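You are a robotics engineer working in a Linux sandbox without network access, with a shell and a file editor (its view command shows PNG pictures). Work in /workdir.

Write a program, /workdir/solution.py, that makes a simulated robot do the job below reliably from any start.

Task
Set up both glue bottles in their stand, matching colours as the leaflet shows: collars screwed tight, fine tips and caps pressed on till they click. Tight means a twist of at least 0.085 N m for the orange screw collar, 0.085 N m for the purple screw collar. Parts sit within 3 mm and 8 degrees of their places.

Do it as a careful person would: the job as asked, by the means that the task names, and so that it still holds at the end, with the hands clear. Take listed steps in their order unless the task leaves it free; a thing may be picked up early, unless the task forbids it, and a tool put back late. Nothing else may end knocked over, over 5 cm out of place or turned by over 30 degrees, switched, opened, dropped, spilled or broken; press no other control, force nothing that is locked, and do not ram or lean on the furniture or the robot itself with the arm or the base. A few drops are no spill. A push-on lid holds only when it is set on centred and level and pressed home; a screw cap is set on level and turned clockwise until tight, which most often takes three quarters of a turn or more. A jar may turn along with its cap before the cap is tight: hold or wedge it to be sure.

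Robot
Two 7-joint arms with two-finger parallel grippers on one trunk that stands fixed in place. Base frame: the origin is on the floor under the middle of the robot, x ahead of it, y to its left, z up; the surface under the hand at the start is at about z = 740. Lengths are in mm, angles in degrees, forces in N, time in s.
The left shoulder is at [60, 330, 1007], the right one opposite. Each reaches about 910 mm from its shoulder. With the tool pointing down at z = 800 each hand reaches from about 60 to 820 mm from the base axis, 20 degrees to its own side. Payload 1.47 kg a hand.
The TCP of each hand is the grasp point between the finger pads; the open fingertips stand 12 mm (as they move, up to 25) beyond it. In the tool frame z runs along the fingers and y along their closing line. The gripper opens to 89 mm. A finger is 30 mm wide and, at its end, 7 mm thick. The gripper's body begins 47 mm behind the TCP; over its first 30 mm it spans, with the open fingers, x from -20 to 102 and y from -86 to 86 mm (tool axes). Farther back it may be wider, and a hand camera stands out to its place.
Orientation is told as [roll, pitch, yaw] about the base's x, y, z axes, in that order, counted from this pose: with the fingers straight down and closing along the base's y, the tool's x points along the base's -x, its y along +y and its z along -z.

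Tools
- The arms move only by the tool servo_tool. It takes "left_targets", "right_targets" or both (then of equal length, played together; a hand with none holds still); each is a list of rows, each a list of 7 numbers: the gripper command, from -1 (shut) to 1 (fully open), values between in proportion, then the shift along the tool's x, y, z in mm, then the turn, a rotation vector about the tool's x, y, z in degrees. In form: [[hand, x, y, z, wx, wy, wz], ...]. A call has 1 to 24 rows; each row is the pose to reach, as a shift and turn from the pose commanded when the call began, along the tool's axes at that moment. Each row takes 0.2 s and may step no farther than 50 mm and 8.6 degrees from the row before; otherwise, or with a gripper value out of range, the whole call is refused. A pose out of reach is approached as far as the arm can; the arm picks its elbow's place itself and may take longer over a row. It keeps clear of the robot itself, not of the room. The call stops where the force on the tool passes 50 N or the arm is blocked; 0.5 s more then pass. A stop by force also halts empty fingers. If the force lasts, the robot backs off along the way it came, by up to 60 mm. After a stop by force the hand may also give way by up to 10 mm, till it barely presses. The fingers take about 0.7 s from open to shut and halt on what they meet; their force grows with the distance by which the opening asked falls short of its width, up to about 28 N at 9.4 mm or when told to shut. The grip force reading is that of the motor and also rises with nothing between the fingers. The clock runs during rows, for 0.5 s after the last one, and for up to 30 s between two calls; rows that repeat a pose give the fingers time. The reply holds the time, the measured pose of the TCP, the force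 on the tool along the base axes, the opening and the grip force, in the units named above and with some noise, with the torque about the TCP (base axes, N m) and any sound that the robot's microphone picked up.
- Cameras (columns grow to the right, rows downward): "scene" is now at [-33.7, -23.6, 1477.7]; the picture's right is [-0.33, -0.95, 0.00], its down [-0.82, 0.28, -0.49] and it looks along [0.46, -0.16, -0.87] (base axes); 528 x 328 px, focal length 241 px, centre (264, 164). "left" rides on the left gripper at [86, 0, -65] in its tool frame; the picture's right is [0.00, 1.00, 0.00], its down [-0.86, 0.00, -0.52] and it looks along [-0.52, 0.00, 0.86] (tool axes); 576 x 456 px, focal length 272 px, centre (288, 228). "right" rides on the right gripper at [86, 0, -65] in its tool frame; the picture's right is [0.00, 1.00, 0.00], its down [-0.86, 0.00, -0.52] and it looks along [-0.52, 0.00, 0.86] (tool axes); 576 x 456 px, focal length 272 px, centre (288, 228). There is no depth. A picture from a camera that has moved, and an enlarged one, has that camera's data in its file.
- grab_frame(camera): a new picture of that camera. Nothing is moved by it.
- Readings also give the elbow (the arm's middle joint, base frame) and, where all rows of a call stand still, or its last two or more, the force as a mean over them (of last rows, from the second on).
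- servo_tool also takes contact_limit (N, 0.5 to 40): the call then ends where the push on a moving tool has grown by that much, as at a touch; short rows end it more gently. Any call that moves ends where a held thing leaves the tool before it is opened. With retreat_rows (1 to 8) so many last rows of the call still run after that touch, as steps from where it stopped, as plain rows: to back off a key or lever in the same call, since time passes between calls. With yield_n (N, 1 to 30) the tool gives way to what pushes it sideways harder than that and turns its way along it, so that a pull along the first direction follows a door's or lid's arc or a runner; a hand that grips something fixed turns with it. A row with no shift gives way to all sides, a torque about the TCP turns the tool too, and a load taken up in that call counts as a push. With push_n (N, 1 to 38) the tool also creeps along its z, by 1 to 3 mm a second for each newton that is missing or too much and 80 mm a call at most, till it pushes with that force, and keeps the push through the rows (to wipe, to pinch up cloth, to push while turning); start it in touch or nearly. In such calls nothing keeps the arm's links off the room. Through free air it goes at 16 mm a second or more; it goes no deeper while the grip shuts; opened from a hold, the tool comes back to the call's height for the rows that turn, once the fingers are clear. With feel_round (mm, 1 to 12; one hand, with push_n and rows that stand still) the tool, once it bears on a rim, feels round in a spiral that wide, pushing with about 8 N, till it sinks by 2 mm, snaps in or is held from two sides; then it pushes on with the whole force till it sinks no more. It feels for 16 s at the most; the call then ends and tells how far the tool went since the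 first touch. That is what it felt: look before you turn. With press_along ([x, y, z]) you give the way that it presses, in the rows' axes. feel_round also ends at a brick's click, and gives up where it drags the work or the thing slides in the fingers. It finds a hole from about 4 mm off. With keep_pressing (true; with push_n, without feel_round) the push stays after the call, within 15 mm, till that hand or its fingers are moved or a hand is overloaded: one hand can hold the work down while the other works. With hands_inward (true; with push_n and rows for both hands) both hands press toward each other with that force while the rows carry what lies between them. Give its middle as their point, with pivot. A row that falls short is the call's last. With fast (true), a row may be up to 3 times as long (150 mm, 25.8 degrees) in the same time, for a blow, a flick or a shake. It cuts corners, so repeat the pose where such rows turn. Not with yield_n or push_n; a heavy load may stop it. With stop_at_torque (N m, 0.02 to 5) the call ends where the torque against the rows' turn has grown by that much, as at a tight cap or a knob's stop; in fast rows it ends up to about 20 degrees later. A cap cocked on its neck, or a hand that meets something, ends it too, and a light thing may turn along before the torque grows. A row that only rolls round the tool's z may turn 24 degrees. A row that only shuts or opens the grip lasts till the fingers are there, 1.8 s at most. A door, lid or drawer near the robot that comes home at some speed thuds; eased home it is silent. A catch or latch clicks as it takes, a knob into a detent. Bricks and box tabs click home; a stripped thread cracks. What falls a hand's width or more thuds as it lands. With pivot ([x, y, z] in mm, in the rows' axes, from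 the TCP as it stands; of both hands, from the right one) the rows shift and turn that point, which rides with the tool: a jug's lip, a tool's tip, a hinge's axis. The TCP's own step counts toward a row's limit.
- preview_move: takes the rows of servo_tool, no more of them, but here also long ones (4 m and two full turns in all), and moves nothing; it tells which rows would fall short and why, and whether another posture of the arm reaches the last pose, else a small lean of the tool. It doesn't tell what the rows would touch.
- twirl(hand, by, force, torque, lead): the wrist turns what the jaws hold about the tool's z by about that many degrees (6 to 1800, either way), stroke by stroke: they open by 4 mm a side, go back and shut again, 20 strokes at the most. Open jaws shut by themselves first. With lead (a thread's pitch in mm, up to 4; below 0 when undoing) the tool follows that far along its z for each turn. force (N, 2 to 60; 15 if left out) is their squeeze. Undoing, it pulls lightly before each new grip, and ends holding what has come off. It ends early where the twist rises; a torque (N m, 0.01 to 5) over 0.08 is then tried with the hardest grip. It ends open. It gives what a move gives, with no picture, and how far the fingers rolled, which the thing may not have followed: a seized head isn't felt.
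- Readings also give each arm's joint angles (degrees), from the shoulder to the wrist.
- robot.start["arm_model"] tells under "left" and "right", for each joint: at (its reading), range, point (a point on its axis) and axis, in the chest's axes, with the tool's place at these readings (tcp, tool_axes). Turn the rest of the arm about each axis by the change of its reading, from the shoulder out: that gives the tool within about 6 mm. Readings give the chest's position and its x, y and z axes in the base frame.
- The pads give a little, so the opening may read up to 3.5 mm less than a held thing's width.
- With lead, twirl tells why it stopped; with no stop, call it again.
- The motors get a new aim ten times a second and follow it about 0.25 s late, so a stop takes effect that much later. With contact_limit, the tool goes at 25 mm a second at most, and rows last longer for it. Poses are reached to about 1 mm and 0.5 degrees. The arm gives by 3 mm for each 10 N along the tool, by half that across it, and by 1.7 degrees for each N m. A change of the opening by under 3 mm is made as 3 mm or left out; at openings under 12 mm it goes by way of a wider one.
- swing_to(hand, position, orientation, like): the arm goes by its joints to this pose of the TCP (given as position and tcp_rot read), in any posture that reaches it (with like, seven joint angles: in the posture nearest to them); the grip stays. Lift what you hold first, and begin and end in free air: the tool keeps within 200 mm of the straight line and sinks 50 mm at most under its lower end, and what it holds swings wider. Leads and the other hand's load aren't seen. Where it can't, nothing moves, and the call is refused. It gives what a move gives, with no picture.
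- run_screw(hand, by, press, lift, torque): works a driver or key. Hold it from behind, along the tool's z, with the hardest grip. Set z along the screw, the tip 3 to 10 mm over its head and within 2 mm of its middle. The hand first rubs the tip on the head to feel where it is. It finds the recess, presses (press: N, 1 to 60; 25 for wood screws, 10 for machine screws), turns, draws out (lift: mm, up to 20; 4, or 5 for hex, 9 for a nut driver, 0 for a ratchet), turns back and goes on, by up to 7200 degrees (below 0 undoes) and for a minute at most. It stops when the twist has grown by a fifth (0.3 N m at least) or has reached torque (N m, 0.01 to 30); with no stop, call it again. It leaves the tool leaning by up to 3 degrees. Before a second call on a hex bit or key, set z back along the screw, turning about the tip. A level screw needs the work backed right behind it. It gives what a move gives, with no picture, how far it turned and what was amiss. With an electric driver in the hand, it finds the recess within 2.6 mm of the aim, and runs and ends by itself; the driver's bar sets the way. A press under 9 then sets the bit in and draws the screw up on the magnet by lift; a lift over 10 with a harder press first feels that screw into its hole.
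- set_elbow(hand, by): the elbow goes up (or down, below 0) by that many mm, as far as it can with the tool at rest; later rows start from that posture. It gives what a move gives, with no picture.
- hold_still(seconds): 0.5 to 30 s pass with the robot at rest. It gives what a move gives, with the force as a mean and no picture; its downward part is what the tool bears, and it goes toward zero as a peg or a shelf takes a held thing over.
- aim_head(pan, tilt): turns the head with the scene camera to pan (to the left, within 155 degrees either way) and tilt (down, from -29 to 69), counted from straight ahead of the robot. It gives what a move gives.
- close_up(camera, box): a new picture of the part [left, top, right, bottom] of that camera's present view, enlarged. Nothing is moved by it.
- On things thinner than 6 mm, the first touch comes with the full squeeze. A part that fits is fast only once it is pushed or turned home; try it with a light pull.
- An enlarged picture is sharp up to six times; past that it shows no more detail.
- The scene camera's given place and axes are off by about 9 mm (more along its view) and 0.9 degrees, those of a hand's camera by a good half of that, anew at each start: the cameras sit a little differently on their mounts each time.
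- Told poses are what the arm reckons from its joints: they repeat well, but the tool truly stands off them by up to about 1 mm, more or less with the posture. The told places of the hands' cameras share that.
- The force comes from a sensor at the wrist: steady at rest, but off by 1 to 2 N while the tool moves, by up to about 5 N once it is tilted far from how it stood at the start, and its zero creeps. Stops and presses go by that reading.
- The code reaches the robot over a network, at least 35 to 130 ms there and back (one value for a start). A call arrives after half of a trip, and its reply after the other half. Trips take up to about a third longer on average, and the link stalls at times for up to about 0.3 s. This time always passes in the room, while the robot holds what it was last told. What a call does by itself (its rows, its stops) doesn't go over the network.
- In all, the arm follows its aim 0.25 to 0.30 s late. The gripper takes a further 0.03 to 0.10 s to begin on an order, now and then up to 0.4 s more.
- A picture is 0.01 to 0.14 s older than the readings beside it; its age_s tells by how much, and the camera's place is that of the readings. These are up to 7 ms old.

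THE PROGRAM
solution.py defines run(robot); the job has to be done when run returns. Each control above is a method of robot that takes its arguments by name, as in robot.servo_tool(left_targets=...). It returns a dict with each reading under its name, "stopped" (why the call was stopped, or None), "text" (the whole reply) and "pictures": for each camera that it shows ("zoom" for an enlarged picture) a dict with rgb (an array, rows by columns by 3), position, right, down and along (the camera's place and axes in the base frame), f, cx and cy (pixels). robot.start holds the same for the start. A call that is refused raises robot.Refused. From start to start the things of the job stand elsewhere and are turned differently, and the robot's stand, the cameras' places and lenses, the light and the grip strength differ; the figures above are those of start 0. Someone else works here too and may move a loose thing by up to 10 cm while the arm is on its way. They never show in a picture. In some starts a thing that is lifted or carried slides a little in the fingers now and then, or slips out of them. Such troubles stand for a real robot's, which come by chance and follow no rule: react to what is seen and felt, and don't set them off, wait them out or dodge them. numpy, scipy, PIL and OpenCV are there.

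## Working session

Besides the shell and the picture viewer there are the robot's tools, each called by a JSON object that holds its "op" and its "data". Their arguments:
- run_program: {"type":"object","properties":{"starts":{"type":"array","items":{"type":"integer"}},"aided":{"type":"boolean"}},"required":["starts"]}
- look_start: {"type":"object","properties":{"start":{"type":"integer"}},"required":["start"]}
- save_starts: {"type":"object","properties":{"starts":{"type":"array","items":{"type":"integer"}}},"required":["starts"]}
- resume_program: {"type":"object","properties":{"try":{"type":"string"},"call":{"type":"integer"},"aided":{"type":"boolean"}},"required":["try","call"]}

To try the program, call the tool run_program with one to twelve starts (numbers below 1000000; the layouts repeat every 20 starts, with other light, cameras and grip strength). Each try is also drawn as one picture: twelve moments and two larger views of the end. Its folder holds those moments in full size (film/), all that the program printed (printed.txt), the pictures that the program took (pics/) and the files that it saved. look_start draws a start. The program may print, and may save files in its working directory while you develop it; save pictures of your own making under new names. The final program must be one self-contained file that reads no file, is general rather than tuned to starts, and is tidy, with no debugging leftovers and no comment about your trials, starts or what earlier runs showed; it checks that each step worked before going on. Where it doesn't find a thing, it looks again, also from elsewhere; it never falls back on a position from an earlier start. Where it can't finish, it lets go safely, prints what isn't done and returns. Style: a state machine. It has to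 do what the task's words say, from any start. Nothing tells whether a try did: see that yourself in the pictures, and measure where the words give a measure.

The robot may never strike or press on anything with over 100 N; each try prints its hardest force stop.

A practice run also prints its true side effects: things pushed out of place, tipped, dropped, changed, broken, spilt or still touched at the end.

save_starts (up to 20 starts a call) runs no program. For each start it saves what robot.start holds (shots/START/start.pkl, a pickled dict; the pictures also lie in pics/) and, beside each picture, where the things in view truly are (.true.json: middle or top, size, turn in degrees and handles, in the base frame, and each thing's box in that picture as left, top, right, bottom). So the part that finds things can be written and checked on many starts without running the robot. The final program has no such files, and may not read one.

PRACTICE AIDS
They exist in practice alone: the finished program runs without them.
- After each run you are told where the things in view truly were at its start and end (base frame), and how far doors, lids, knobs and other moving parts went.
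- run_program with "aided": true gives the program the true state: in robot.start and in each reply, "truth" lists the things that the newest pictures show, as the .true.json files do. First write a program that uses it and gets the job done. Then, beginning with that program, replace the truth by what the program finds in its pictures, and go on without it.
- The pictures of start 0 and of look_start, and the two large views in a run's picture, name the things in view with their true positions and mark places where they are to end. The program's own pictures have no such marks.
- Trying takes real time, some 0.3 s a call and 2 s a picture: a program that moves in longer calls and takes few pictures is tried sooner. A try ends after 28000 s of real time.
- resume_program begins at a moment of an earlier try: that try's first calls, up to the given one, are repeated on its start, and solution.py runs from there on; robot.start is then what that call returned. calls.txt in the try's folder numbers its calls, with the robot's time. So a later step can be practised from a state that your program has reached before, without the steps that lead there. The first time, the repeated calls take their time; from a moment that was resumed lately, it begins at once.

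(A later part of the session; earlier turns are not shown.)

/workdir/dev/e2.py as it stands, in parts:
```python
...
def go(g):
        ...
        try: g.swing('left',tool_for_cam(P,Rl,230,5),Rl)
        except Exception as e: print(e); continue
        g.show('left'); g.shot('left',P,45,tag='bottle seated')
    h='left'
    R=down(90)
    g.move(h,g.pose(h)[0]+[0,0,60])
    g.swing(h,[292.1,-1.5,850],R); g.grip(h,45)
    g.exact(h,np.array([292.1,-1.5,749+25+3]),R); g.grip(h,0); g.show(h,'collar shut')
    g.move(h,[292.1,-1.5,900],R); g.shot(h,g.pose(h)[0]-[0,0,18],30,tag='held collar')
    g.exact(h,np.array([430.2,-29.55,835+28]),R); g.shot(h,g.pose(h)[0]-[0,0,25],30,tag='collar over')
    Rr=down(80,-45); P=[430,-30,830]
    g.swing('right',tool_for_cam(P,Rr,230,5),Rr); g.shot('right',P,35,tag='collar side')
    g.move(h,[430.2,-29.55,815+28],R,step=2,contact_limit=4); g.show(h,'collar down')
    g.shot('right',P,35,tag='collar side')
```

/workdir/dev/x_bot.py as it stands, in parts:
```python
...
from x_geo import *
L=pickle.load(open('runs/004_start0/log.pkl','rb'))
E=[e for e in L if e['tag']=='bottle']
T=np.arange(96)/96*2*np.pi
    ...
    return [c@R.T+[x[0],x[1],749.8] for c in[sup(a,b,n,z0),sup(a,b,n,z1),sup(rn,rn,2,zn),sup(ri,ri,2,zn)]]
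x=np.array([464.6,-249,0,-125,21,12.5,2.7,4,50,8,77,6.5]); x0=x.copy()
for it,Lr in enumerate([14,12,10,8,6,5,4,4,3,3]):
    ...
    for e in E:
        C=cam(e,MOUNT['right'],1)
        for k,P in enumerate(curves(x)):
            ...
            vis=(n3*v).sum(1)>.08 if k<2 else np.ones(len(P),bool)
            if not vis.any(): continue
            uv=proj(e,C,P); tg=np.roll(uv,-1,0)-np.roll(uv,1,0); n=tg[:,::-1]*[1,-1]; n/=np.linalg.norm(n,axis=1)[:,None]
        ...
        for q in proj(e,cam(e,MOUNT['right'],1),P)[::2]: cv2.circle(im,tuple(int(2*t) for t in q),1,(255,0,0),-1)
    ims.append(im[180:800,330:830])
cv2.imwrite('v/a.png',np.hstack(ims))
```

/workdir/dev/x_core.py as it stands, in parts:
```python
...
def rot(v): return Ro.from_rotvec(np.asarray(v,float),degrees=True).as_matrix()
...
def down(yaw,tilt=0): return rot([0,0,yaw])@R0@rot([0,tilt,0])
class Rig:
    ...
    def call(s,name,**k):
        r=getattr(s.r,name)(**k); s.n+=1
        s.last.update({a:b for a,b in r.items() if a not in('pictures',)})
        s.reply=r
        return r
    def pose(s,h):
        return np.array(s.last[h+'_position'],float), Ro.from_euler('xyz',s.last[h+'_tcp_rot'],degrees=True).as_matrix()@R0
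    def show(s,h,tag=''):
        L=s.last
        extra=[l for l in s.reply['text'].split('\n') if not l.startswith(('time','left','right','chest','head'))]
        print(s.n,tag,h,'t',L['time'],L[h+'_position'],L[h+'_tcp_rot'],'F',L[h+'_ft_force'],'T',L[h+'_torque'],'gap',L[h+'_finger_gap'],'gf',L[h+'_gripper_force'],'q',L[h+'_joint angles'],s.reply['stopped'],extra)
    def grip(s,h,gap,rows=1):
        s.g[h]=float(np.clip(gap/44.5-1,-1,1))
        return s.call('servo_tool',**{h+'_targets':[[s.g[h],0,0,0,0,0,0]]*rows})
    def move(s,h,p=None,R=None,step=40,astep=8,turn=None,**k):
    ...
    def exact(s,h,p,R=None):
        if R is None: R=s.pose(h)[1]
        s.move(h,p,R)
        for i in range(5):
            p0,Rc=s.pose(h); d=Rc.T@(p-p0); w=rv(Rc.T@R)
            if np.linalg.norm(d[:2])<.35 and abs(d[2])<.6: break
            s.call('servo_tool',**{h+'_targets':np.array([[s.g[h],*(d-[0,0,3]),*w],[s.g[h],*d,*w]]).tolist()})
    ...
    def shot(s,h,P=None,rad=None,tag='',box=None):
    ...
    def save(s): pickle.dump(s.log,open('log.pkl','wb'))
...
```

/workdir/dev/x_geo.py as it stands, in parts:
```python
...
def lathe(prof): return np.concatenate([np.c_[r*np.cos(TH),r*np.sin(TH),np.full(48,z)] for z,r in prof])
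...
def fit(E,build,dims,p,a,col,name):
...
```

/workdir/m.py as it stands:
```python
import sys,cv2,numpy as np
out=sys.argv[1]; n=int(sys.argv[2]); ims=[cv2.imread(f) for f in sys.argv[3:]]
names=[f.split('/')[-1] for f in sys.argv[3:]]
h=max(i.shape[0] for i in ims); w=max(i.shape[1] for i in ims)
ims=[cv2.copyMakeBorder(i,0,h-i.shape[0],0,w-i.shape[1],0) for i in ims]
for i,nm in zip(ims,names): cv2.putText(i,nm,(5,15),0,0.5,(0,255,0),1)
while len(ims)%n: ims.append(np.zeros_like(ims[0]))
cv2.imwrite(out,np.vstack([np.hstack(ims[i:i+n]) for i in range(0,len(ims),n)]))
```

View /workdir/v/a.png

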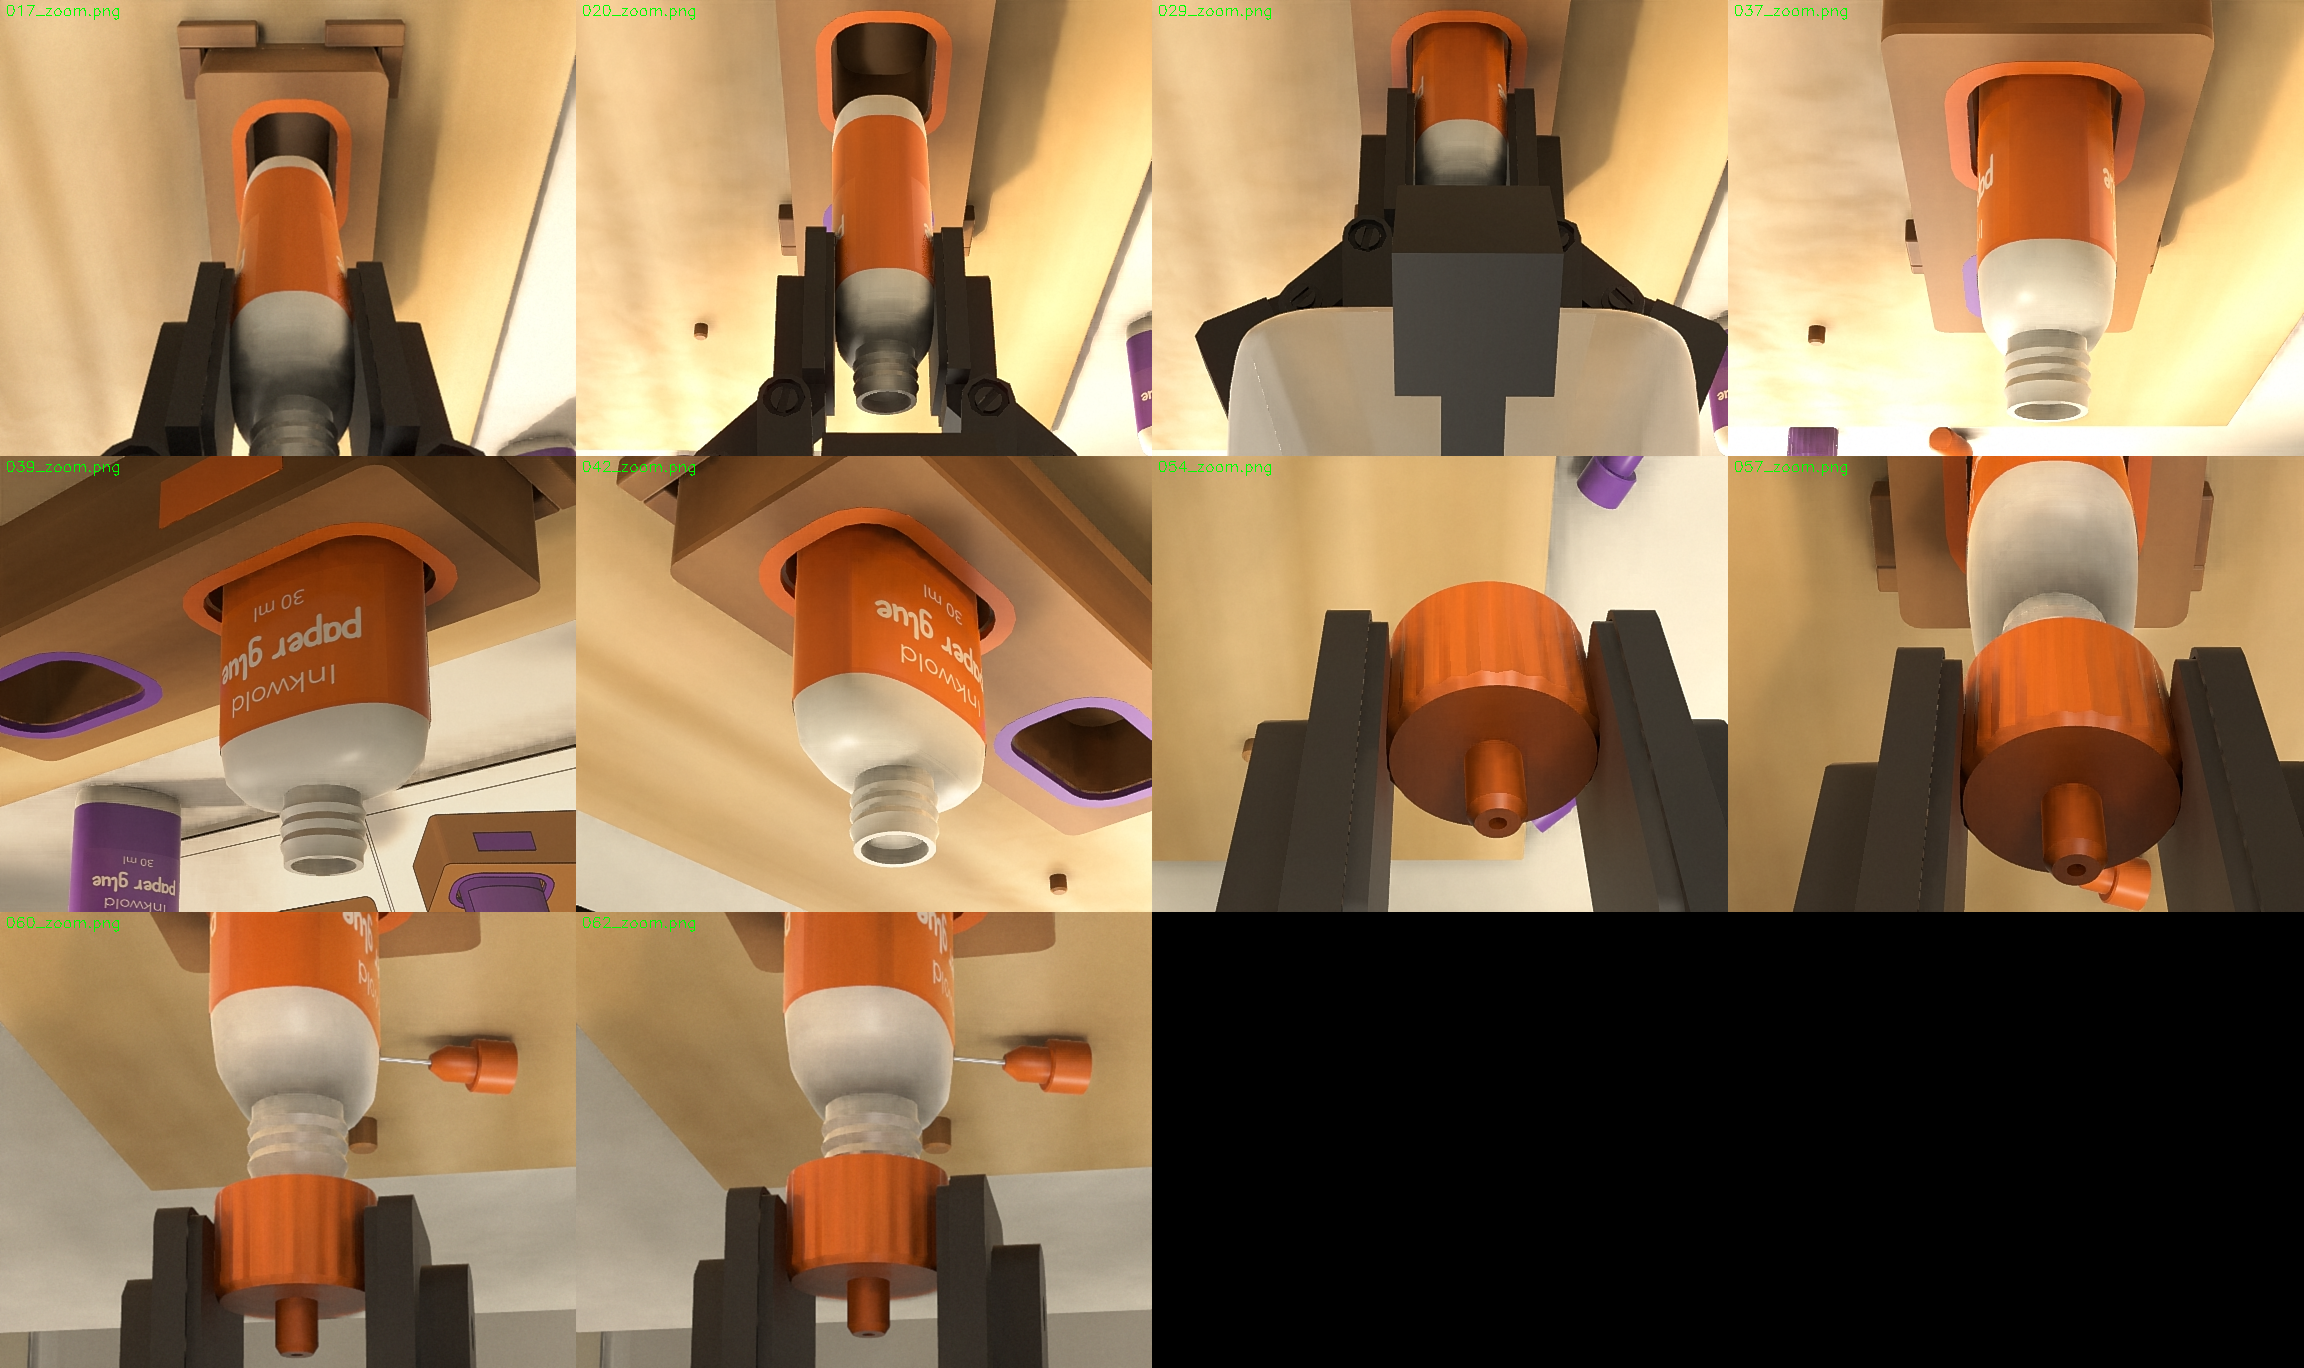

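```bash
cd /workdir; cat > t3.py <<'E'
import sys,pickle; sys.path.insert(0,'dev')
from x_geo import *
L=pickle.load(open('runs/008_start0/log.pkl','rb'))
col=lambda d:[lathe([(0,12.37),(14.1,12.37),(15,11.4)]),lathe([(5,3.3),(23,3.3),(24,2.5)])]
for tag in ['held collar','collar over']:
    E=[e for e in L if e['tag']==tag]; p,R=E[0]['left']; print(p)
    fit(E,col,np.array([1.]),p+R@[2,0,28],[0,0,1],'orange',tag)
s=open('dev/x_bot.py').read()
s=s.replace("runs/004_start0","runs/008_start0").replace("e['tag']=='bottle'","e['tag']=='bottle seated'").replace("749.8","755").replace("[464.6,-249,0,-125,21,12.5,2.7,4,50,8,77,6.5]","[430.3,-29,0,-90,21,12.5,2.6,7,52,8,77,6.5]").replace("MOUNT['right']","MOUNT['left']").replace("if not vis.any()","if k==0 or not vis.any()").replace("[180:800,330:830]","[300:912,330:900]")
exec(s)
E
python3 t3.py
```

```text
[291.7  -0.9 900.1]
held collar [291.75  -4.18 872.97] [ 0.01 -0.08  1.  ] [1.] med 0.33995305637461337
[430.1 -29.6 863.1]
collar over [430.13 -32.85 835.95] [ 0.01 -0.08  1.  ] [1.] med 0.4079857870271699
[430.32 -28.89  -0.   -90.39  21.18  12.88   2.47   7.    52.72   5.8   76.83   5.8 ] 0.7085291973972534
```

View /workdir/v/a.png

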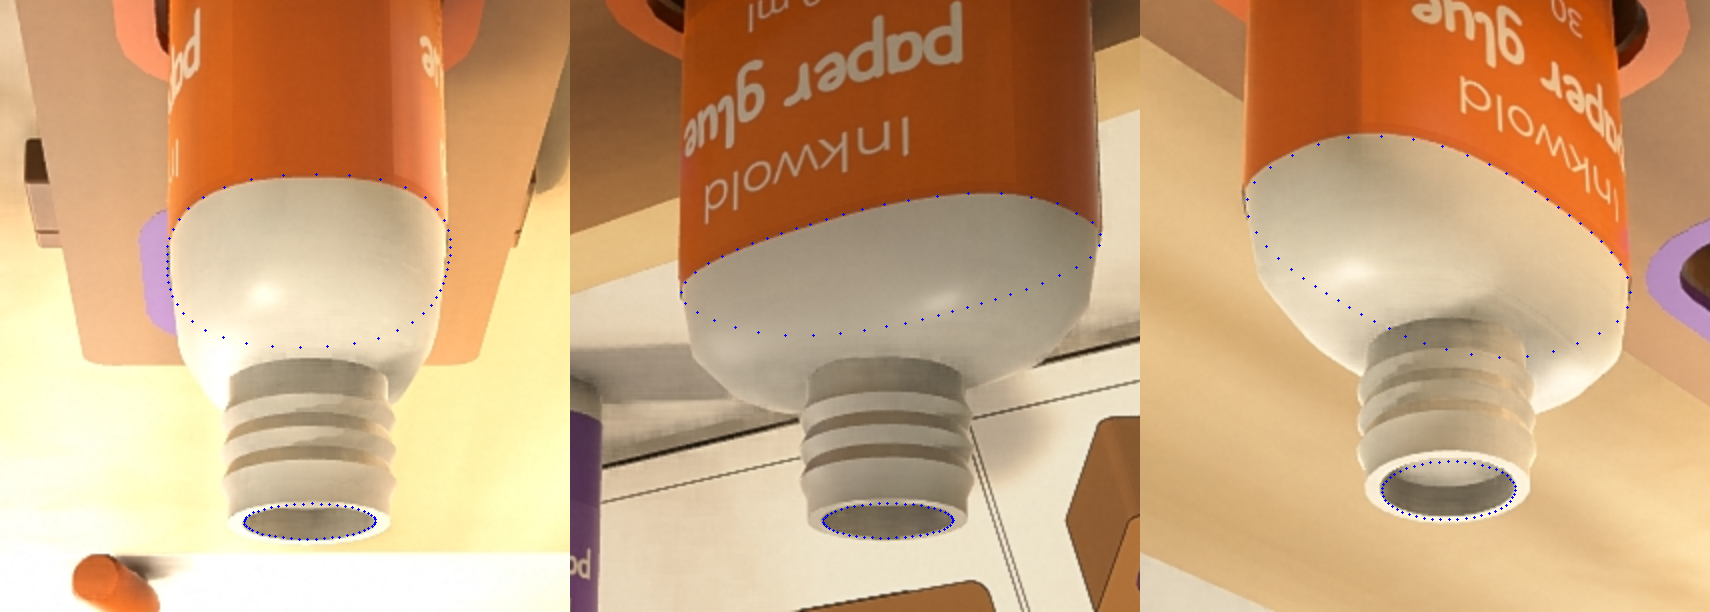

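```bash
cd /workdir; cat > dev/e4.py <<'E'
def run(robot):
    g=Rig(robot); g.g['left']=-1
    try: go(g)
    finally: g.save()
def tr(g,word):
    r=g.call('grab_frame',camera='scene')
    for t in r['truth']:
        if word in t['name']: print('   T',t['name'],t['centre'],t['yaw'],t['tilt'],t['foot_top_z'])
def go(g):
    h='left'; P=[430,-30,835]
    R=rot([-4.6,0,0])@down(90)
    off=np.array([3.25,0,27.1])
    N=np.array([430.3,-28.9,832])
    g.move(h,g.pose(h)[0]+[0,0,6])
    g.exact(h,N+[0,0,4]-R@off,R); g.show(h,'over')
    g.move(h,N+[0,0,-14]-R@off,R,step=1.5,contact_limit=4); g.show(h,'down'); print('mouth',g.pose(h)[0]+R@off)
    g.shot('right',P,35,tag='collar side')
    g.call('servo_tool',left_targets=[[-1,0,0,0,0,0,0]]*6,push_n=5); g.show(h,'push'); print('mouth',g.pose(h)[0]+R@off)
    z=(g.pose(h)[0]+R@off)[2]
    g.grip(h,36); g.show(h,'open')
    g.shot('right',P,35,tag='collar side'); tr(g,'orange')
    g.exact(h,np.array([N[0],N[1],z+25+3]),down(90))
    for i in range(4):
        g.call('twirl',hand=h,by=360,lead=3,torque=.12,force=15); g.show(h,'twirl')
        g.shot('right',P,35,tag='collar side'); tr(g,'orange')
E
cat dev/x_core.py dev/e4.py > solution.py; python3 -c "
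import sys; sys.path.insert(0,'dev')
from x_core import *
print(rot([-4.6,0,0])@[0,-.08,1])"
```

```text
[0. 0. 1.]
```

{"op": "resume_program", "data": {"try": "008_start0", "call": 51, "aided": true}}

```text
start 0: the program ran to its end; ended at 219 s after 28 calls; force stops 0; side effects: none; picture: runs/009_start0/film.png
truly, at the start (base frame, mm): orange label glue bottle middle [465.0, -248.0, 787.0], turned -125.0 degrees; purple label glue bottle middle [565.0, -231.0, 778.0], turned -159.0 degrees; orange screw collar middle [292.0, -2.0, 761.0], turned -7.0 degrees; orange fine tip middle [418.0, 109.0, 756.0], turned 68.0 degrees; orange tall cap middle [393.0, -405.0, 747.0], turned 104.0 degrees; purple screw collar middle [325.0, -400.0, 752.0], turned -55.0 degrees; purple tall cap middle [252.0, 172.0, 752.0], turned 112.0 degrees; foam sticker f middle [540.0, -573.0, 754.0], turned -90.0 degrees; glue bottle stand middle [430.0, -70.0, 763.0], turned -90.0 degrees; red foam heart middle [537.0, -639.0, 754.0], turned -90.0 degrees; foam sticker p middle [618.0, -573.0, 754.0], turned -90.0 degrees; glue parts board middle [395.0, -70.0, 749.0], turned -90.0 degrees; foam sticker c middle [618.0, -639.0, 754.0], turned -90.0 degrees; foam sticker o middle [540.0, -705.0, 754.0], turned -90.0 degrees; glue bottle leaflet middle [712.0, -109.0, 873.0], turned -92.0 degrees; foam sticker r middle [696.0, -573.0, 754.0], turned -90.0 degrees
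truly, at the end (base frame, mm): orange label glue bottle middle [430.0, -28.0, 793.0], turned -100.0 degrees; purple label glue bottle middle [565.0, -231.0, 778.0], turned -159.0 degrees; orange screw collar middle [430.0, -28.0, 836.0], turned -34.0 degrees; orange fine tip middle [418.0, 109.0, 756.0], turned 68.0 degrees; orange tall cap middle [393.0, -405.0, 747.0], turned 104.0 degrees; purple screw collar middle [325.0, -400.0, 752.0], turned -55.0 degrees; purple fine tip middle [244.0, 38.0, 747.0], turned -116.0 degrees; purple tall cap middle [251.0, 175.0, 751.0], turned 101.0 degrees; glue bottle stand middle [430.0, -69.0, 763.0], turned -90.0 degrees; glue parts board middle [395.0, -70.0, 749.0], turned -90.0 degrees; glue bottle leaflet middle [712.0, -109.0, 873.0], turned -92.0 degrees
24.0 gf 28.1 q [35.4, 13.9, 7.5, 119.2, 2.1, 44.1, -48.8] None []
mouth [430.6  -29.51 832.95]
8 open left t 71.1 [430.6, -23.9, 859.7] [0.0, 4.4, 90.0] F [0.2, 0.1, -0.1] T [-0.02, 0.03, 0.0] gap 35.6 gf 0.0 q [35.4, 13.8, 7.5, 119.3, 2.1, 44.0, -48.9] None []
   T orange label glue bottle [430.0, -31.0, 793.0] -91.0 0 [755.0, 832.0]
   T orange screw collar [430.0, -31.0, 843.0] -15.0 0 [831.0, 855.0]
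   T orange fine tip [418.0, 109.0, 756.0] 68.0 90 [747.0, 764.0]
   T orange tall cap [393.0, -405.0, 747.0] 104.0 90 [740.0, 755.0]
17 twirl left t 105.5 [429.7, -29.6, 858.7] [-0.3, 0.1, 89.5] F [0.1, 0.1, 0.0] T [-0.03, 0.01, 0.0] gap 37.6 gf 0.1 q [30.0, 16.5, 15.1, 115.6, -5.8, 48.4, -42.1] None ['fingers rolled: 360.0', 'strokes: 4']
   T orange label glue bottle [430.0, -30.0, 793.0] -100.0 0 [755.0, 832.0]
   T orange screw collar [430.0, -30.0, 841.0] -15.0 0 [829.0, 853.0]
   T orange fine tip [418.0, 109.0, 756.0] 68.0 90 [747.0, 764.0]
   T orange tall cap [393.0, -405.0, 747.0] 104.0 90 [740.0, 755.0]
20 twirl left t 138.8 [430.7, -29.3, 856.6] [0.1, 0.2, 89.5] F [0.2, -0.1, 0.2] T [0.0, 0.02, 0.0] gap 57.6 gf 0.2 q [25.6, 17.3, 19.5, 115.3, -7.4, 48.5, -41.2] None ['fingers rolled: 360.0', 'strokes: 4']
   T orange label glue bottle [430.0, -30.0, 793.0] -100.0 0 [755.0, 832.0]
   T orange screw collar [430.0, -30.0, 840.0] -13.0 0 [828.0, 852.0]
   T orange fine tip [418.0, 109.0, 756.0] 68.0 90 [747.0, 764.0]
   T orange tall cap [393.0, -405.0, 747.0] 104.0 90 [740.0, 755.0]
23 twirl left t 167.6 [430.6, -27.9, 854.7] [-0.4, 0.6, 89.1] F [0.0, 0.1, -0.1] T [-0.02, 0.01, 0.01] gap 37.6 gf 0.1 q [14.6, 18.6, 31.2, 116.2, -12.7, 47.8, -38.0] None ['fingers rolled: 360.0', 'strokes: 4']
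   T orange label glue bottle [430.0, -29.0, 793.0] -100.0 0 [755.0, 832.0]
   T orange screw collar [430.0, -29.0, 838.0] -13.0 0 [826.0, 850.0]
   T orange fine tip [418.0, 109.0, 756.0] 68.0 90 [747.0, 764.0]
   T orange tall cap [393.0, -405.0, 747.0] 104.0 90 [740.0, 755.0]
26 twirl left t 218.7 [430.6, -26.8, 852.4] [-0.1, 1.2, -174.1] F [0.0, 0.2, -0.3] T [-0.04, 0.01, 0.0] gap 36.8 gf 0.1 q [29.6, 16.7, 15.4, 116.6, -7.4, 46.8, 55.4] None ['fingers rolled: 360.0', 'strokes: 7']
   T orange label glue bottle [430.0, -28.0, 793.0] -100.0 0 [755.0, 832.0]
   T orange screw collar [430.0, -28.0, 836.0] -34.0 0 [824.0, 848.0]
   T orange fine tip [418.0, 109.0, 756.0] 68.0 90 [747.0, 764.0]
   T orange tall cap [393.0, -405.0, 747.0] 104.0 90 [740.0, 755.0]
```

```bash
cd /workdir; head -6 runs/009_start0/printed.txt | cut -c1-260; python3 m.py v/a.png 3 $(ls runs/009_start0/pics/*zoom.png | tail -6) ; tail -3 runs/009_start0/calls.txt
```

```text
4 over left t 66.2 [430.3, -23.2, 862.8] [0.0, 4.4, 90.0] F [0.3, 0.1, -0.3] T [-0.02, 0.04, 0.0] gap 24.0 gf 27.6 q [35.4, 13.4, 7.4, 119.4, 2.2, 44.4, -49.0] None []
5 down left t 67.8 [430.1, -23.5, 859.9] [0.0, 4.4, 90.0] F [0.1, 0.1, 0.0] T [0.01, 0.01, 0.0] gap 24.0 gf 28.0 q [35.4, 13.7, 7.5, 119.5, 2.2, 44.0, -48.9] stopped in row 5 (left hand): the force on the tool changed by as much as was asked; the commanded pos
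mouth [430.1  -28.91 833.15]
7 push left t 69.7 [430.6, -24.1, 859.7] [0.0, 4.4, 90.0] F [-0.9, 0.7, 5.0] T [0.1, 0.1, 0.01] gap 24.0 gf 28.1 q [35.4, 13.9, 7.5, 119.2, 2.1, 44.1, -48.8] None []
mouth [430.6  -29.51 832.95]
8 open left t 71.1 [430.6, -23.9, 859.7] [0.0, 4.4, 90.0] F [0.2, 0.1, -0.1] T [-0.02, 0.03, 0.0] gap 35.6 gf 0.0 q [35.4, 13.8, 7.5, 119.3, 2.1, 44.0, -48.9] None []
77 218.7 s twirl
78 218.8 s close_up
79 218.8 s grab_frame
```

View /workdir/v/a.png

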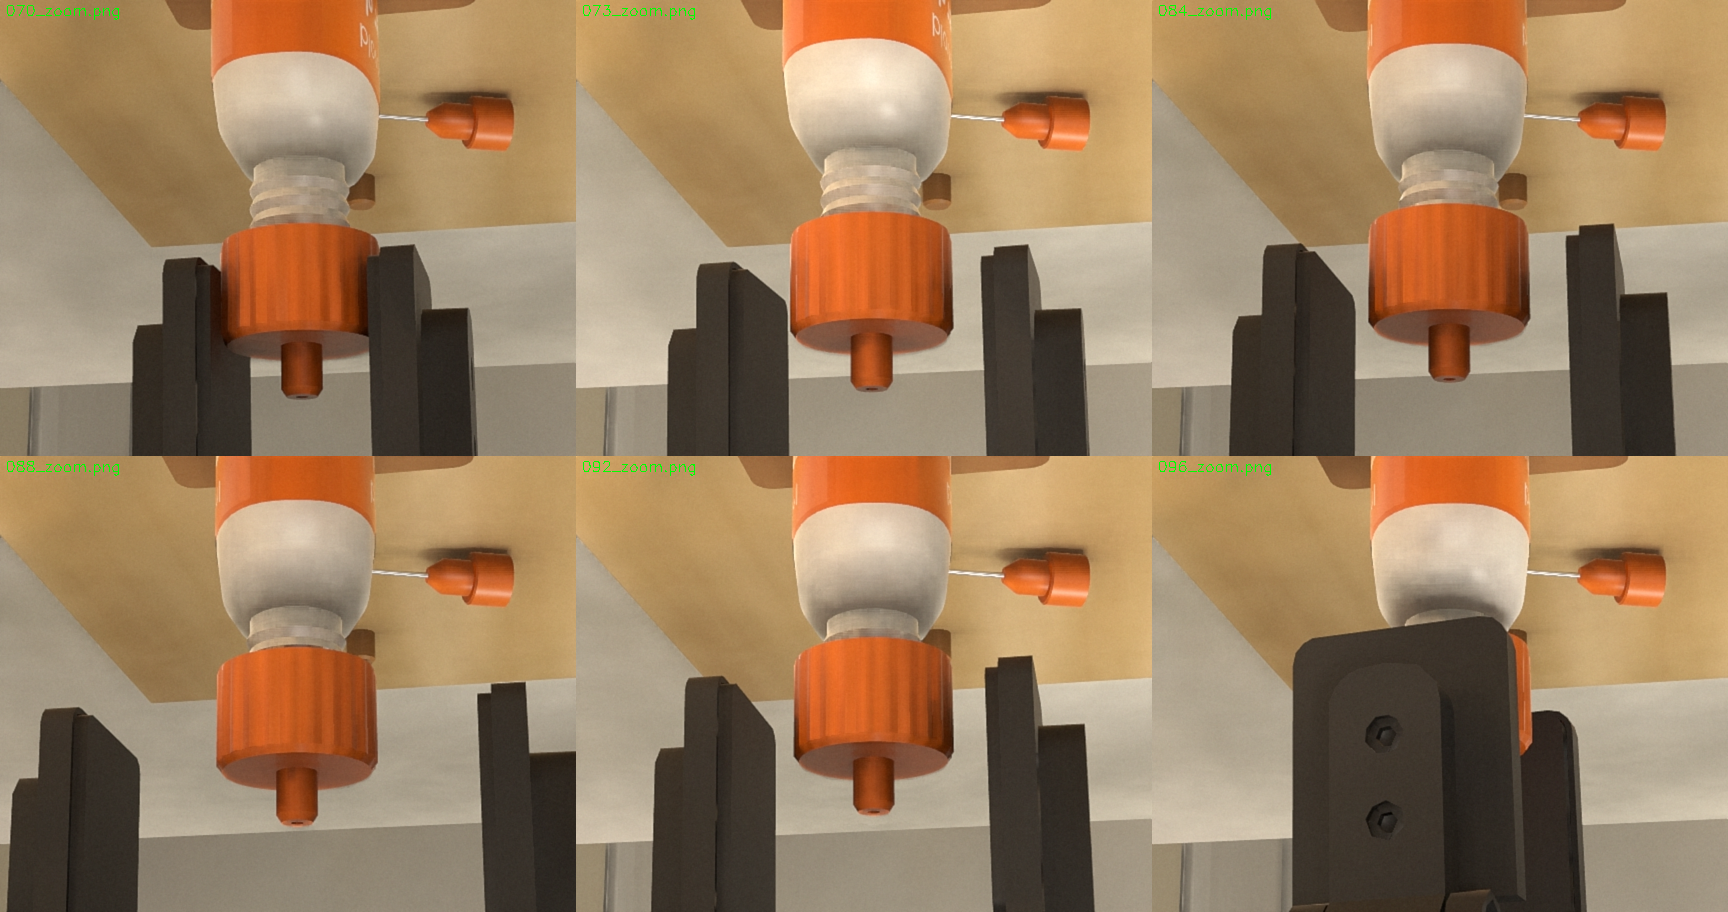

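```bash
cd /workdir; cat > dev/e5.py <<'E'
def run(robot):
    g=Rig(robot); g.g['left']=-.2
    try: go(g)
    finally: g.save()
def tr(g,word):
    r=g.call('grab_frame',camera='scene')
    for t in r['truth']:
        if word in t['name']: print('   T',t['name'],t['centre'],t['yaw'],t['tilt'],t['foot_top_z'])
def go(g):
    h='left'; P=[430,-30,835]
    g.move(h,R=down(230))
    g.exact(h,np.array([430.2,-28.5,824+29]),down(270))
    g.grip(h,0); g.show(h,'shut')
    for i in range(40):
        r=g.call('servo_tool',left_targets=[[-1,0,0,.035,0,0,7]],stop_at_torque=.1); L=g.last
        print(i,L['left_tcp_rot'][2],L['left_position'],L['left_ft_force'],L['left_torque'],r['stopped'],r.get('sound'))
        if abs(L['left_torque'][2])>.13 or r['stopped']: break
    g.show(h)
    g.shot('right',P,35,tag='collar side'); tr(g,'orange')
E
cat dev/x_core.py dev/e5.py > solution.py
```

```text
(no output)
```

{"op": "resume_program", "data": {"try": "009_start0", "call": 77, "aided": true}}

```text
start 0: the program ran to its end; ended at 251 s after 38 calls; force stops 0; side effects: gb orange collar is still touched; picture: runs/010_start0/film.png
truly, at the start (base frame, mm): orange label glue bottle middle [465.0, -248.0, 787.0], turned -125.0 degrees; purple label glue bottle middle [565.0, -231.0, 778.0], turned -159.0 degrees; orange screw collar middle [292.0, -2.0, 761.0], turned -7.0 degrees; orange fine tip middle [418.0, 109.0, 756.0], turned 68.0 degrees; orange tall cap middle [393.0, -405.0, 747.0], turned 104.0 degrees; purple screw collar middle [325.0, -400.0, 752.0], turned -55.0 degrees; purple tall cap middle [252.0, 172.0, 752.0], turned 112.0 degrees; foam sticker f middle [540.0, -573.0, 754.0], turned -90.0 degrees; glue bottle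 stand middle [430.0, -70.0, 763.0], turned -90.0 degrees; red foam heart middle [537.0, -639.0, 754.0], turned -90.0 degrees; foam sticker p middle [618.0, -573.0, 754.0], turned -90.0 degrees; glue parts board middle [395.0, -70.0, 749.0], turned -90.0 degrees; foam sticker c middle [618.0, -639.0, 754.0], turned -90.0 degrees; foam sticker o middle [540.0, -705.0, 754.0], turned -90.0 degrees; glue bottle leaflet middle [712.0, -109.0, 873.0], turned -92.0 degrees; foam sticker r middle [696.0, -573.0, 754.0], turned -90.0 degrees
truly, at the end (base frame, mm): orange label glue bottle middle [431.0, -29.0, 794.0], turned -97.0 degrees; orange screw collar middle [431.0, -29.0, 835.0], turned 127.0 degrees; orange fine tip middle [418.0, 109.0, 756.0], turned 68.0 degrees; orange tall cap middle [393.0, -405.0, 747.0], turned 104.0 degrees; purple screw collar middle [325.0, -400.0, 752.0], turned -55.0 degrees; purple fine tip middle [244.0, 38.0, 747.0], turned -116.0 degrees; purple tall cap middle [251.0, 175.0, 751.0], turned 102.0 degrees; glue bottle stand middle [430.0, -70.0, 763.0], turned -91.0 degrees; glue parts board middle [395.0, -70.0, 749.0], turned -90.0 degrees; glue bottle leaflet middle [712.0, -109.0, 873.0], turned -92.0 degrees
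e None
7 -145.6 [430.0, -28.4, 853.1] [-0.1, 0.2, -0.2] [-0.02, 0.01, 0.01] None None
8 -152.8 [430.0, -28.4, 853.1] [-0.3, 0.2, -0.2] [-0.03, -0.01, 0.02] None None
9 -159.9 [429.9, -28.5, 853.1] [-0.4, 0.5, 0.3] [-0.02, 0.09, 0.01] None None
10 -166.8 [430.3, -28.4, 853.4] [-0.3, 0.4, -0.3] [-0.04, 0.06, 0.02] None None
11 -173.8 [430.2, -28.4, 853.2] [0.2, 0.4, -0.1] [-0.07, 0.03, 0.01] None None
12 179.4 [430.2, -28.4, 853.2] [-0.1, 0.2, -0.2] [-0.01, 0.02, 0.01] None None
13 172.0 [429.8, -28.2, 853.3] [0.2, 0.1, -0.2] [-0.05, 0.03, 0.01] None None
14 165.0 [430.3, -28.3, 853.3] [-0.3, 0.7, -0.1] [-0.07, 0.05, 0.01] None None
15 158.2 [429.9, -28.2, 853.2] [-0.3, 0.6, -0.2] [-0.04, 0.03, 0.02] None None
16 151.2 [430.1, -28.2, 853.1] [0.1, 0.2, -0.1] [-0.03, 0.05, 0.02] None None
17 144.2 [430.2, -28.3, 853.1] [0.5, 0.6, -0.1] [-0.05, 0.05, 0.02] None None
18 137.1 [430.2, -28.3, 853.0] [-0.1, 0.2, -0.2] [-0.05, 0.03, 0.02] None None
19 130.0 [430.3, -28.2, 853.2] [0.3, 0.6, -0.1] [-0.06, 0.01, 0.02] None None
20 123.2 [430.5, -28.1, 853.2] [-1.0, 0.9, 0.2] [-0.03, 0.12, 0.02] None None
21 115.9 [430.1, -28.2, 852.8] [-0.2, 0.5, -0.2] [-0.06, 0.08, 0.02] None None
22 109.1 [430.2, -27.9, 853.5] [-0.3, 0.3, -0.2] [-0.08, 0.04, 0.02] None None
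23 102.3 [430.6, -27.8, 853.5] [0.3, 1.1, 0.1] [-0.07, 0.06, 0.08] None None
24 95.1 [430.8, -28.3, 853.6] [0.0, 0.8, 0.2] [-0.12, -0.01, 0.04] None None
25 88.1 [431.0, -28.1, 853.7] [0.5, 1.5, -0.1] [-0.16, 0.04, 0.08] None None
26 81.3 [430.6, -28.1, 853.5] [0.3, 0.4, 0.1] [-0.04, 0.0, 0.02] None None
27 74.1 [430.6, -28.1, 853.4] [0.1, 0.2, 0.0] [-0.03, 0.0, 0.02] None None
28 71.0 [431.0, -27.9, 853.2] [-0.2, 1.0, -0.1] [-0.1, -0.02, -0.03] stopped in row 1 (left hand): the torque grew by the amount asked; the commanded pose is now the measured one None
36  left t 250.8 [431.0, -27.9, 853.2] [-0.1, 0.6, 71.0] F [-0.2, 1.0, -0.1] T [-0.1, -0.02, -0.03] gap 24.8 gf 27.7 q [14.1, 19.1, 31.6, 115.8, -12.6, 48.2, -56.3] stopped in row 1 (left hand): the torque grew by the amount asked; the commanded pose is now the measured one ['stopped in row 1 (left hand): the torque grew by the amount asked; the commanded pose is now the measured one']
   T orange label glue bottle [431.0, -29.0, 794.0] -97.0 1 [755.0, 833.0]
   T orange screw collar [431.0, -29.0, 835.0] 127.0 1 [823.0, 848.0]
   T orange fine tip [418.0, 109.0, 756.0] 68.0 90 [747.0, 764.0]
   T orange tall cap [393.0, -405.0, 747.0] 104.0 90 [740.0, 755.0]
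```

```bash
cd /workdir; tail -4 runs/010_start0/calls.txt; cat > dev/e6.py <<'E'
def run(robot):
    g=Rig(robot); g.g['left']=-1
    try: go(g)
    finally: g.save()
def tr(g,word):
    r=g.call('grab_frame',camera='scene')
    print('   T',[(t['name'][:12],t['centre'],t['yaw'],t['tilt']) for t in r['truth'] if any(w in t['name'] for w in word)])
def go(g):
    h='left'; P=[430,-30,835]
    for T in [.1,.1,.13,.16,.2,.25,.3,.4,.5]:
        r=g.call('servo_tool',left_targets=[[-1,0,0,0,0,0,1.5*(i+1)] for i in range(20)],stop_at_torque=T); L=g.last
        print(T,L['left_tcp_rot'][2],L['left_position'],L['left_ft_force'],L['left_torque'],(r['stopped'] or '')[:20],[k for k in r if 'sound' in k or 'hear' in k],r['text'].split('\n')[-1])
        tr(g,['orange label','orange screw','stand'])
E
cat dev/x_core.py dev/e6.py > solution.py
```

```text
112 249.9 s servo_tool
113 250.8 s servo_tool
114 250.9 s close_up
115 250.9 s grab_frame
```

{"op": "resume_program", "data": {"try": "010_start0", "call": 113, "aided": true}}

```text
start 0: the program ran to its end; ended at 280 s after 18 calls; force stops 0; side effects: gb orange collar is still touched; picture: runs/011_start0/film.png
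truly, at the start (base frame, mm): orange label glue bottle middle [465.0, -248.0, 787.0], turned -125.0 degrees; purple label glue bottle middle [565.0, -231.0, 778.0], turned -159.0 degrees; orange screw collar middle [292.0, -2.0, 761.0], turned -7.0 degrees; orange fine tip middle [418.0, 109.0, 756.0], turned 68.0 degrees; orange tall cap middle [393.0, -405.0, 747.0], turned 104.0 degrees; purple screw collar middle [325.0, -400.0, 752.0], turned -55.0 degrees; purple tall cap middle [252.0, 172.0, 752.0], turned 112.0 degrees; foam sticker f middle [540.0, -573.0, 754.0], turned -90.0 degrees; glue bottle stand middle [430.0, -70.0, 763.0], turned -90.0 degrees; red foam heart middle [537.0, -639.0, 754.0], turned -90.0 degrees; foam sticker p middle [618.0, -573.0, 754.0], turned -90.0 degrees; glue parts board middle [395.0, -70.0, 749.0], turned -90.0 degrees; foam sticker c middle [618.0, -639.0, 754.0], turned -90.0 degrees; foam sticker o middle [540.0, -705.0, 754.0], turned -90.0 degrees; glue bottle leaflet middle [712.0, -109.0, 873.0], turned -92.0 degrees; foam sticker r middle [696.0, -573.0, 754.0], turned -90.0 degrees
truly, at the end (base frame, mm): orange label glue bottle middle [429.0, -28.0, 795.0], turned -100.0 degrees; orange screw collar middle [430.0, -27.0, 835.0], turned -29.0 degrees; orange fine tip middle [418.0, 109.0, 756.0], turned 68.0 degrees; orange tall cap middle [393.0, -405.0, 747.0], turned 104.0 degrees; purple screw collar middle [325.0, -400.0, 752.0], turned -55.0 degrees; purple fine tip middle [244.0, 38.0, 747.0], turned -116.0 degrees; purple tall cap middle [251.0, 175.0, 751.0], turned 102.0 degrees; glue bottle stand middle [429.0, -69.0, 763.0], turned -90.0 degrees; glue parts board middle [395.0, -70.0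, 749.0], turned -90.0 degrees; glue bottle leaflet middle [712.0, -109.0, 873.0], turned -92.0 degrees
0.1 41.1 [431.0, -28.4, 852.9] [0.0, 0.1, -0.2] [-0.02, -0.02, 0.02]  [] head pan, tilt: [-19.0, 60.6]
   T [('orange label', [430.0, -30.0, 794.0], -101.0, 1), ('orange screw', [430.0, -29.0, 835.0], 97.0, 1), ('glue bottle ', [430.0, -70.0, 763.0], -91.0, 0)]
0.1 11.0 [431.1, -28.4, 853.0] [0.0, 0.3, -0.1] [-0.05, 0.0, 0.02]  [] head pan, tilt: [-19.0, 60.6]
   T [('orange label', [431.0, -30.0, 794.0], -101.0, 1), ('orange screw', [431.0, -29.0, 835.0], 67.0, 1), ('glue bottle ', [430.0, -69.0, 763.0], -91.0, 0)]
0.13 -18.9 [431.0, -28.5, 852.9] [-0.1, 0.4, -0.5] [-0.05, -0.02, 0.02]  [] head pan, tilt: [-19.0, 60.6]
   T [('orange label', [430.0, -29.0, 795.0], -100.0, 1), ('orange screw', [430.0, -29.0, 835.0], 37.0, 1), ('glue bottle ', [430.0, -69.0, 763.0], -90.0, 0)]
0.16 -48.9 [430.8, -28.1, 853.2] [-0.3, 0.0, -0.2] [-0.02, -0.05, 0.02]  [] head pan, tilt: [-19.0, 60.6]
   T [('orange label', [430.0, -29.0, 795.0], -101.0, 1), ('orange screw', [430.0, -28.0, 835.0], 7.0, 1), ('glue bottle ', [430.0, -69.0, 763.0], -90.0, 0)]
0.2 -78.9 [430.5, -27.9, 853.3] [-0.7, 0.2, -0.2] [-0.04, 0.0, 0.02]  [] head pan, tilt: [-19.0, 60.6]
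   T [('orange label', [430.0, -28.0, 795.0], -101.0, 0), ('orange screw', [430.0, -28.0, 835.0], -23.0, 0), ('glue bottle ', [430.0, -69.0, 763.0], -90.0, 0)]
0.25 -85.4 [430.8, -28.2, 853.8] [0.2, 0.1, -0.2] [-0.01, -0.03, 0.01]  [] head pan, tilt: [-19.0, 60.6]
   T [('orange label', [431.0, -28.0, 796.0], -100.0, 1), ('orange screw', [431.0, -28.0, 836.0], -29.0, 1), ('glue bottle ', [430.0, -69.0, 763.0], -91.0, 0)]
0.3 -85.4 [430.6, -28.2, 853.5] [0.6, 0.0, -0.1] [-0.03, -0.03, 0.01]  [] head pan, tilt: [-19.0, 60.6]
   T [('orange label', [430.0, -28.0, 796.0], -100.0, 1), ('orange screw', [431.0, -28.0, 836.0], -30.0, 1), ('glue bottle ', [430.0, -69.0, 763.0], -91.0, 0)]
0.4 -85.4 [430.3, -27.8, 852.8] [0.1, 0.4, 0.1] [-0.1, -0.04, 0.02]  [] head pan, tilt: [-19.0, 60.6]
   T [('orange label', [430.0, -28.0, 795.0], -100.0, 1), ('orange screw', [430.0, -28.0, 835.0], -30.0, 1), ('glue bottle ', [430.0, -69.0, 763.0], -90.0, 0)]
0.5 -85.4 [429.8, -27.4, 852.6] [1.1, -0.3, 0.0] [-0.12, -0.07, 0.02]  [] head pan, tilt: [-19.0, 60.6]
   T [('orange label', [429.0, -28.0, 795.0], -100.0, 1), ('orange screw', [430.0, -27.0, 835.0], -29.0, 1), ('glue bottle ', [429.0, -69.0, 763.0], -90.0, 0)]
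```

```bash
cd /workdir; tail -10 runs/011_start0/calls.txt | head -3; cat > dev/e6.py <<'E'
def run(robot):
    g=Rig(robot); g.g['left']=-1
    try: go(g)
    finally: g.save()
def tr(g,word):
    r=g.call('grab_frame',camera='scene')
    print('   T',[(t['name'][:12],t['centre'],t['yaw'],t['tilt']) for t in r['truth'] if any(w in t['name'] for w in word)])
def go(g):
    h='left'; P=[430,-30,835]
    Ts=[.1,.1,.1,.13,.16,.2,.25,.3,.4,.5,.7]
    for st in range(3):
        g.grip(h,36)
        for y in (0,90,180,270): g.move(h,R=down(y))
        g.exact(h,np.array([430.2,-29,821.5+29]),down(290)); g.grip(h,0); g.show(h,'shut')
        for i in range(40):
            if g.last['left_joint angles'][6]<-140 or not Ts: break
            T=Ts[0]
            r=g.call('servo_tool',left_targets=[[-1,0,0,0,0,0,3*(i+1)] for i in range(10)],stop_at_torque=T); L=g.last
            print(T,L['left_tcp_rot'][2],L['left_position'],L['left_ft_force'],L['left_torque'],(r['stopped'] or '')[:20],[l for l in r['text'].split('\n') if not l.startswith(('time','left','right','chest','head','stopped'))])
            if r['stopped']:
                Ts.pop(0); tr(g,['orange label','orange screw','stand'])
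        tr(g,['orange label','orange screw','stand'])
        if not Ts: break
    g.shot('right',P,35,tag='collar side')
E
cat dev/x_core.py dev/e6.py > solution.py
```

```text
122 274.4 s servo_tool
123 274.6 s grab_frame
124 276.6 s servo_tool
```

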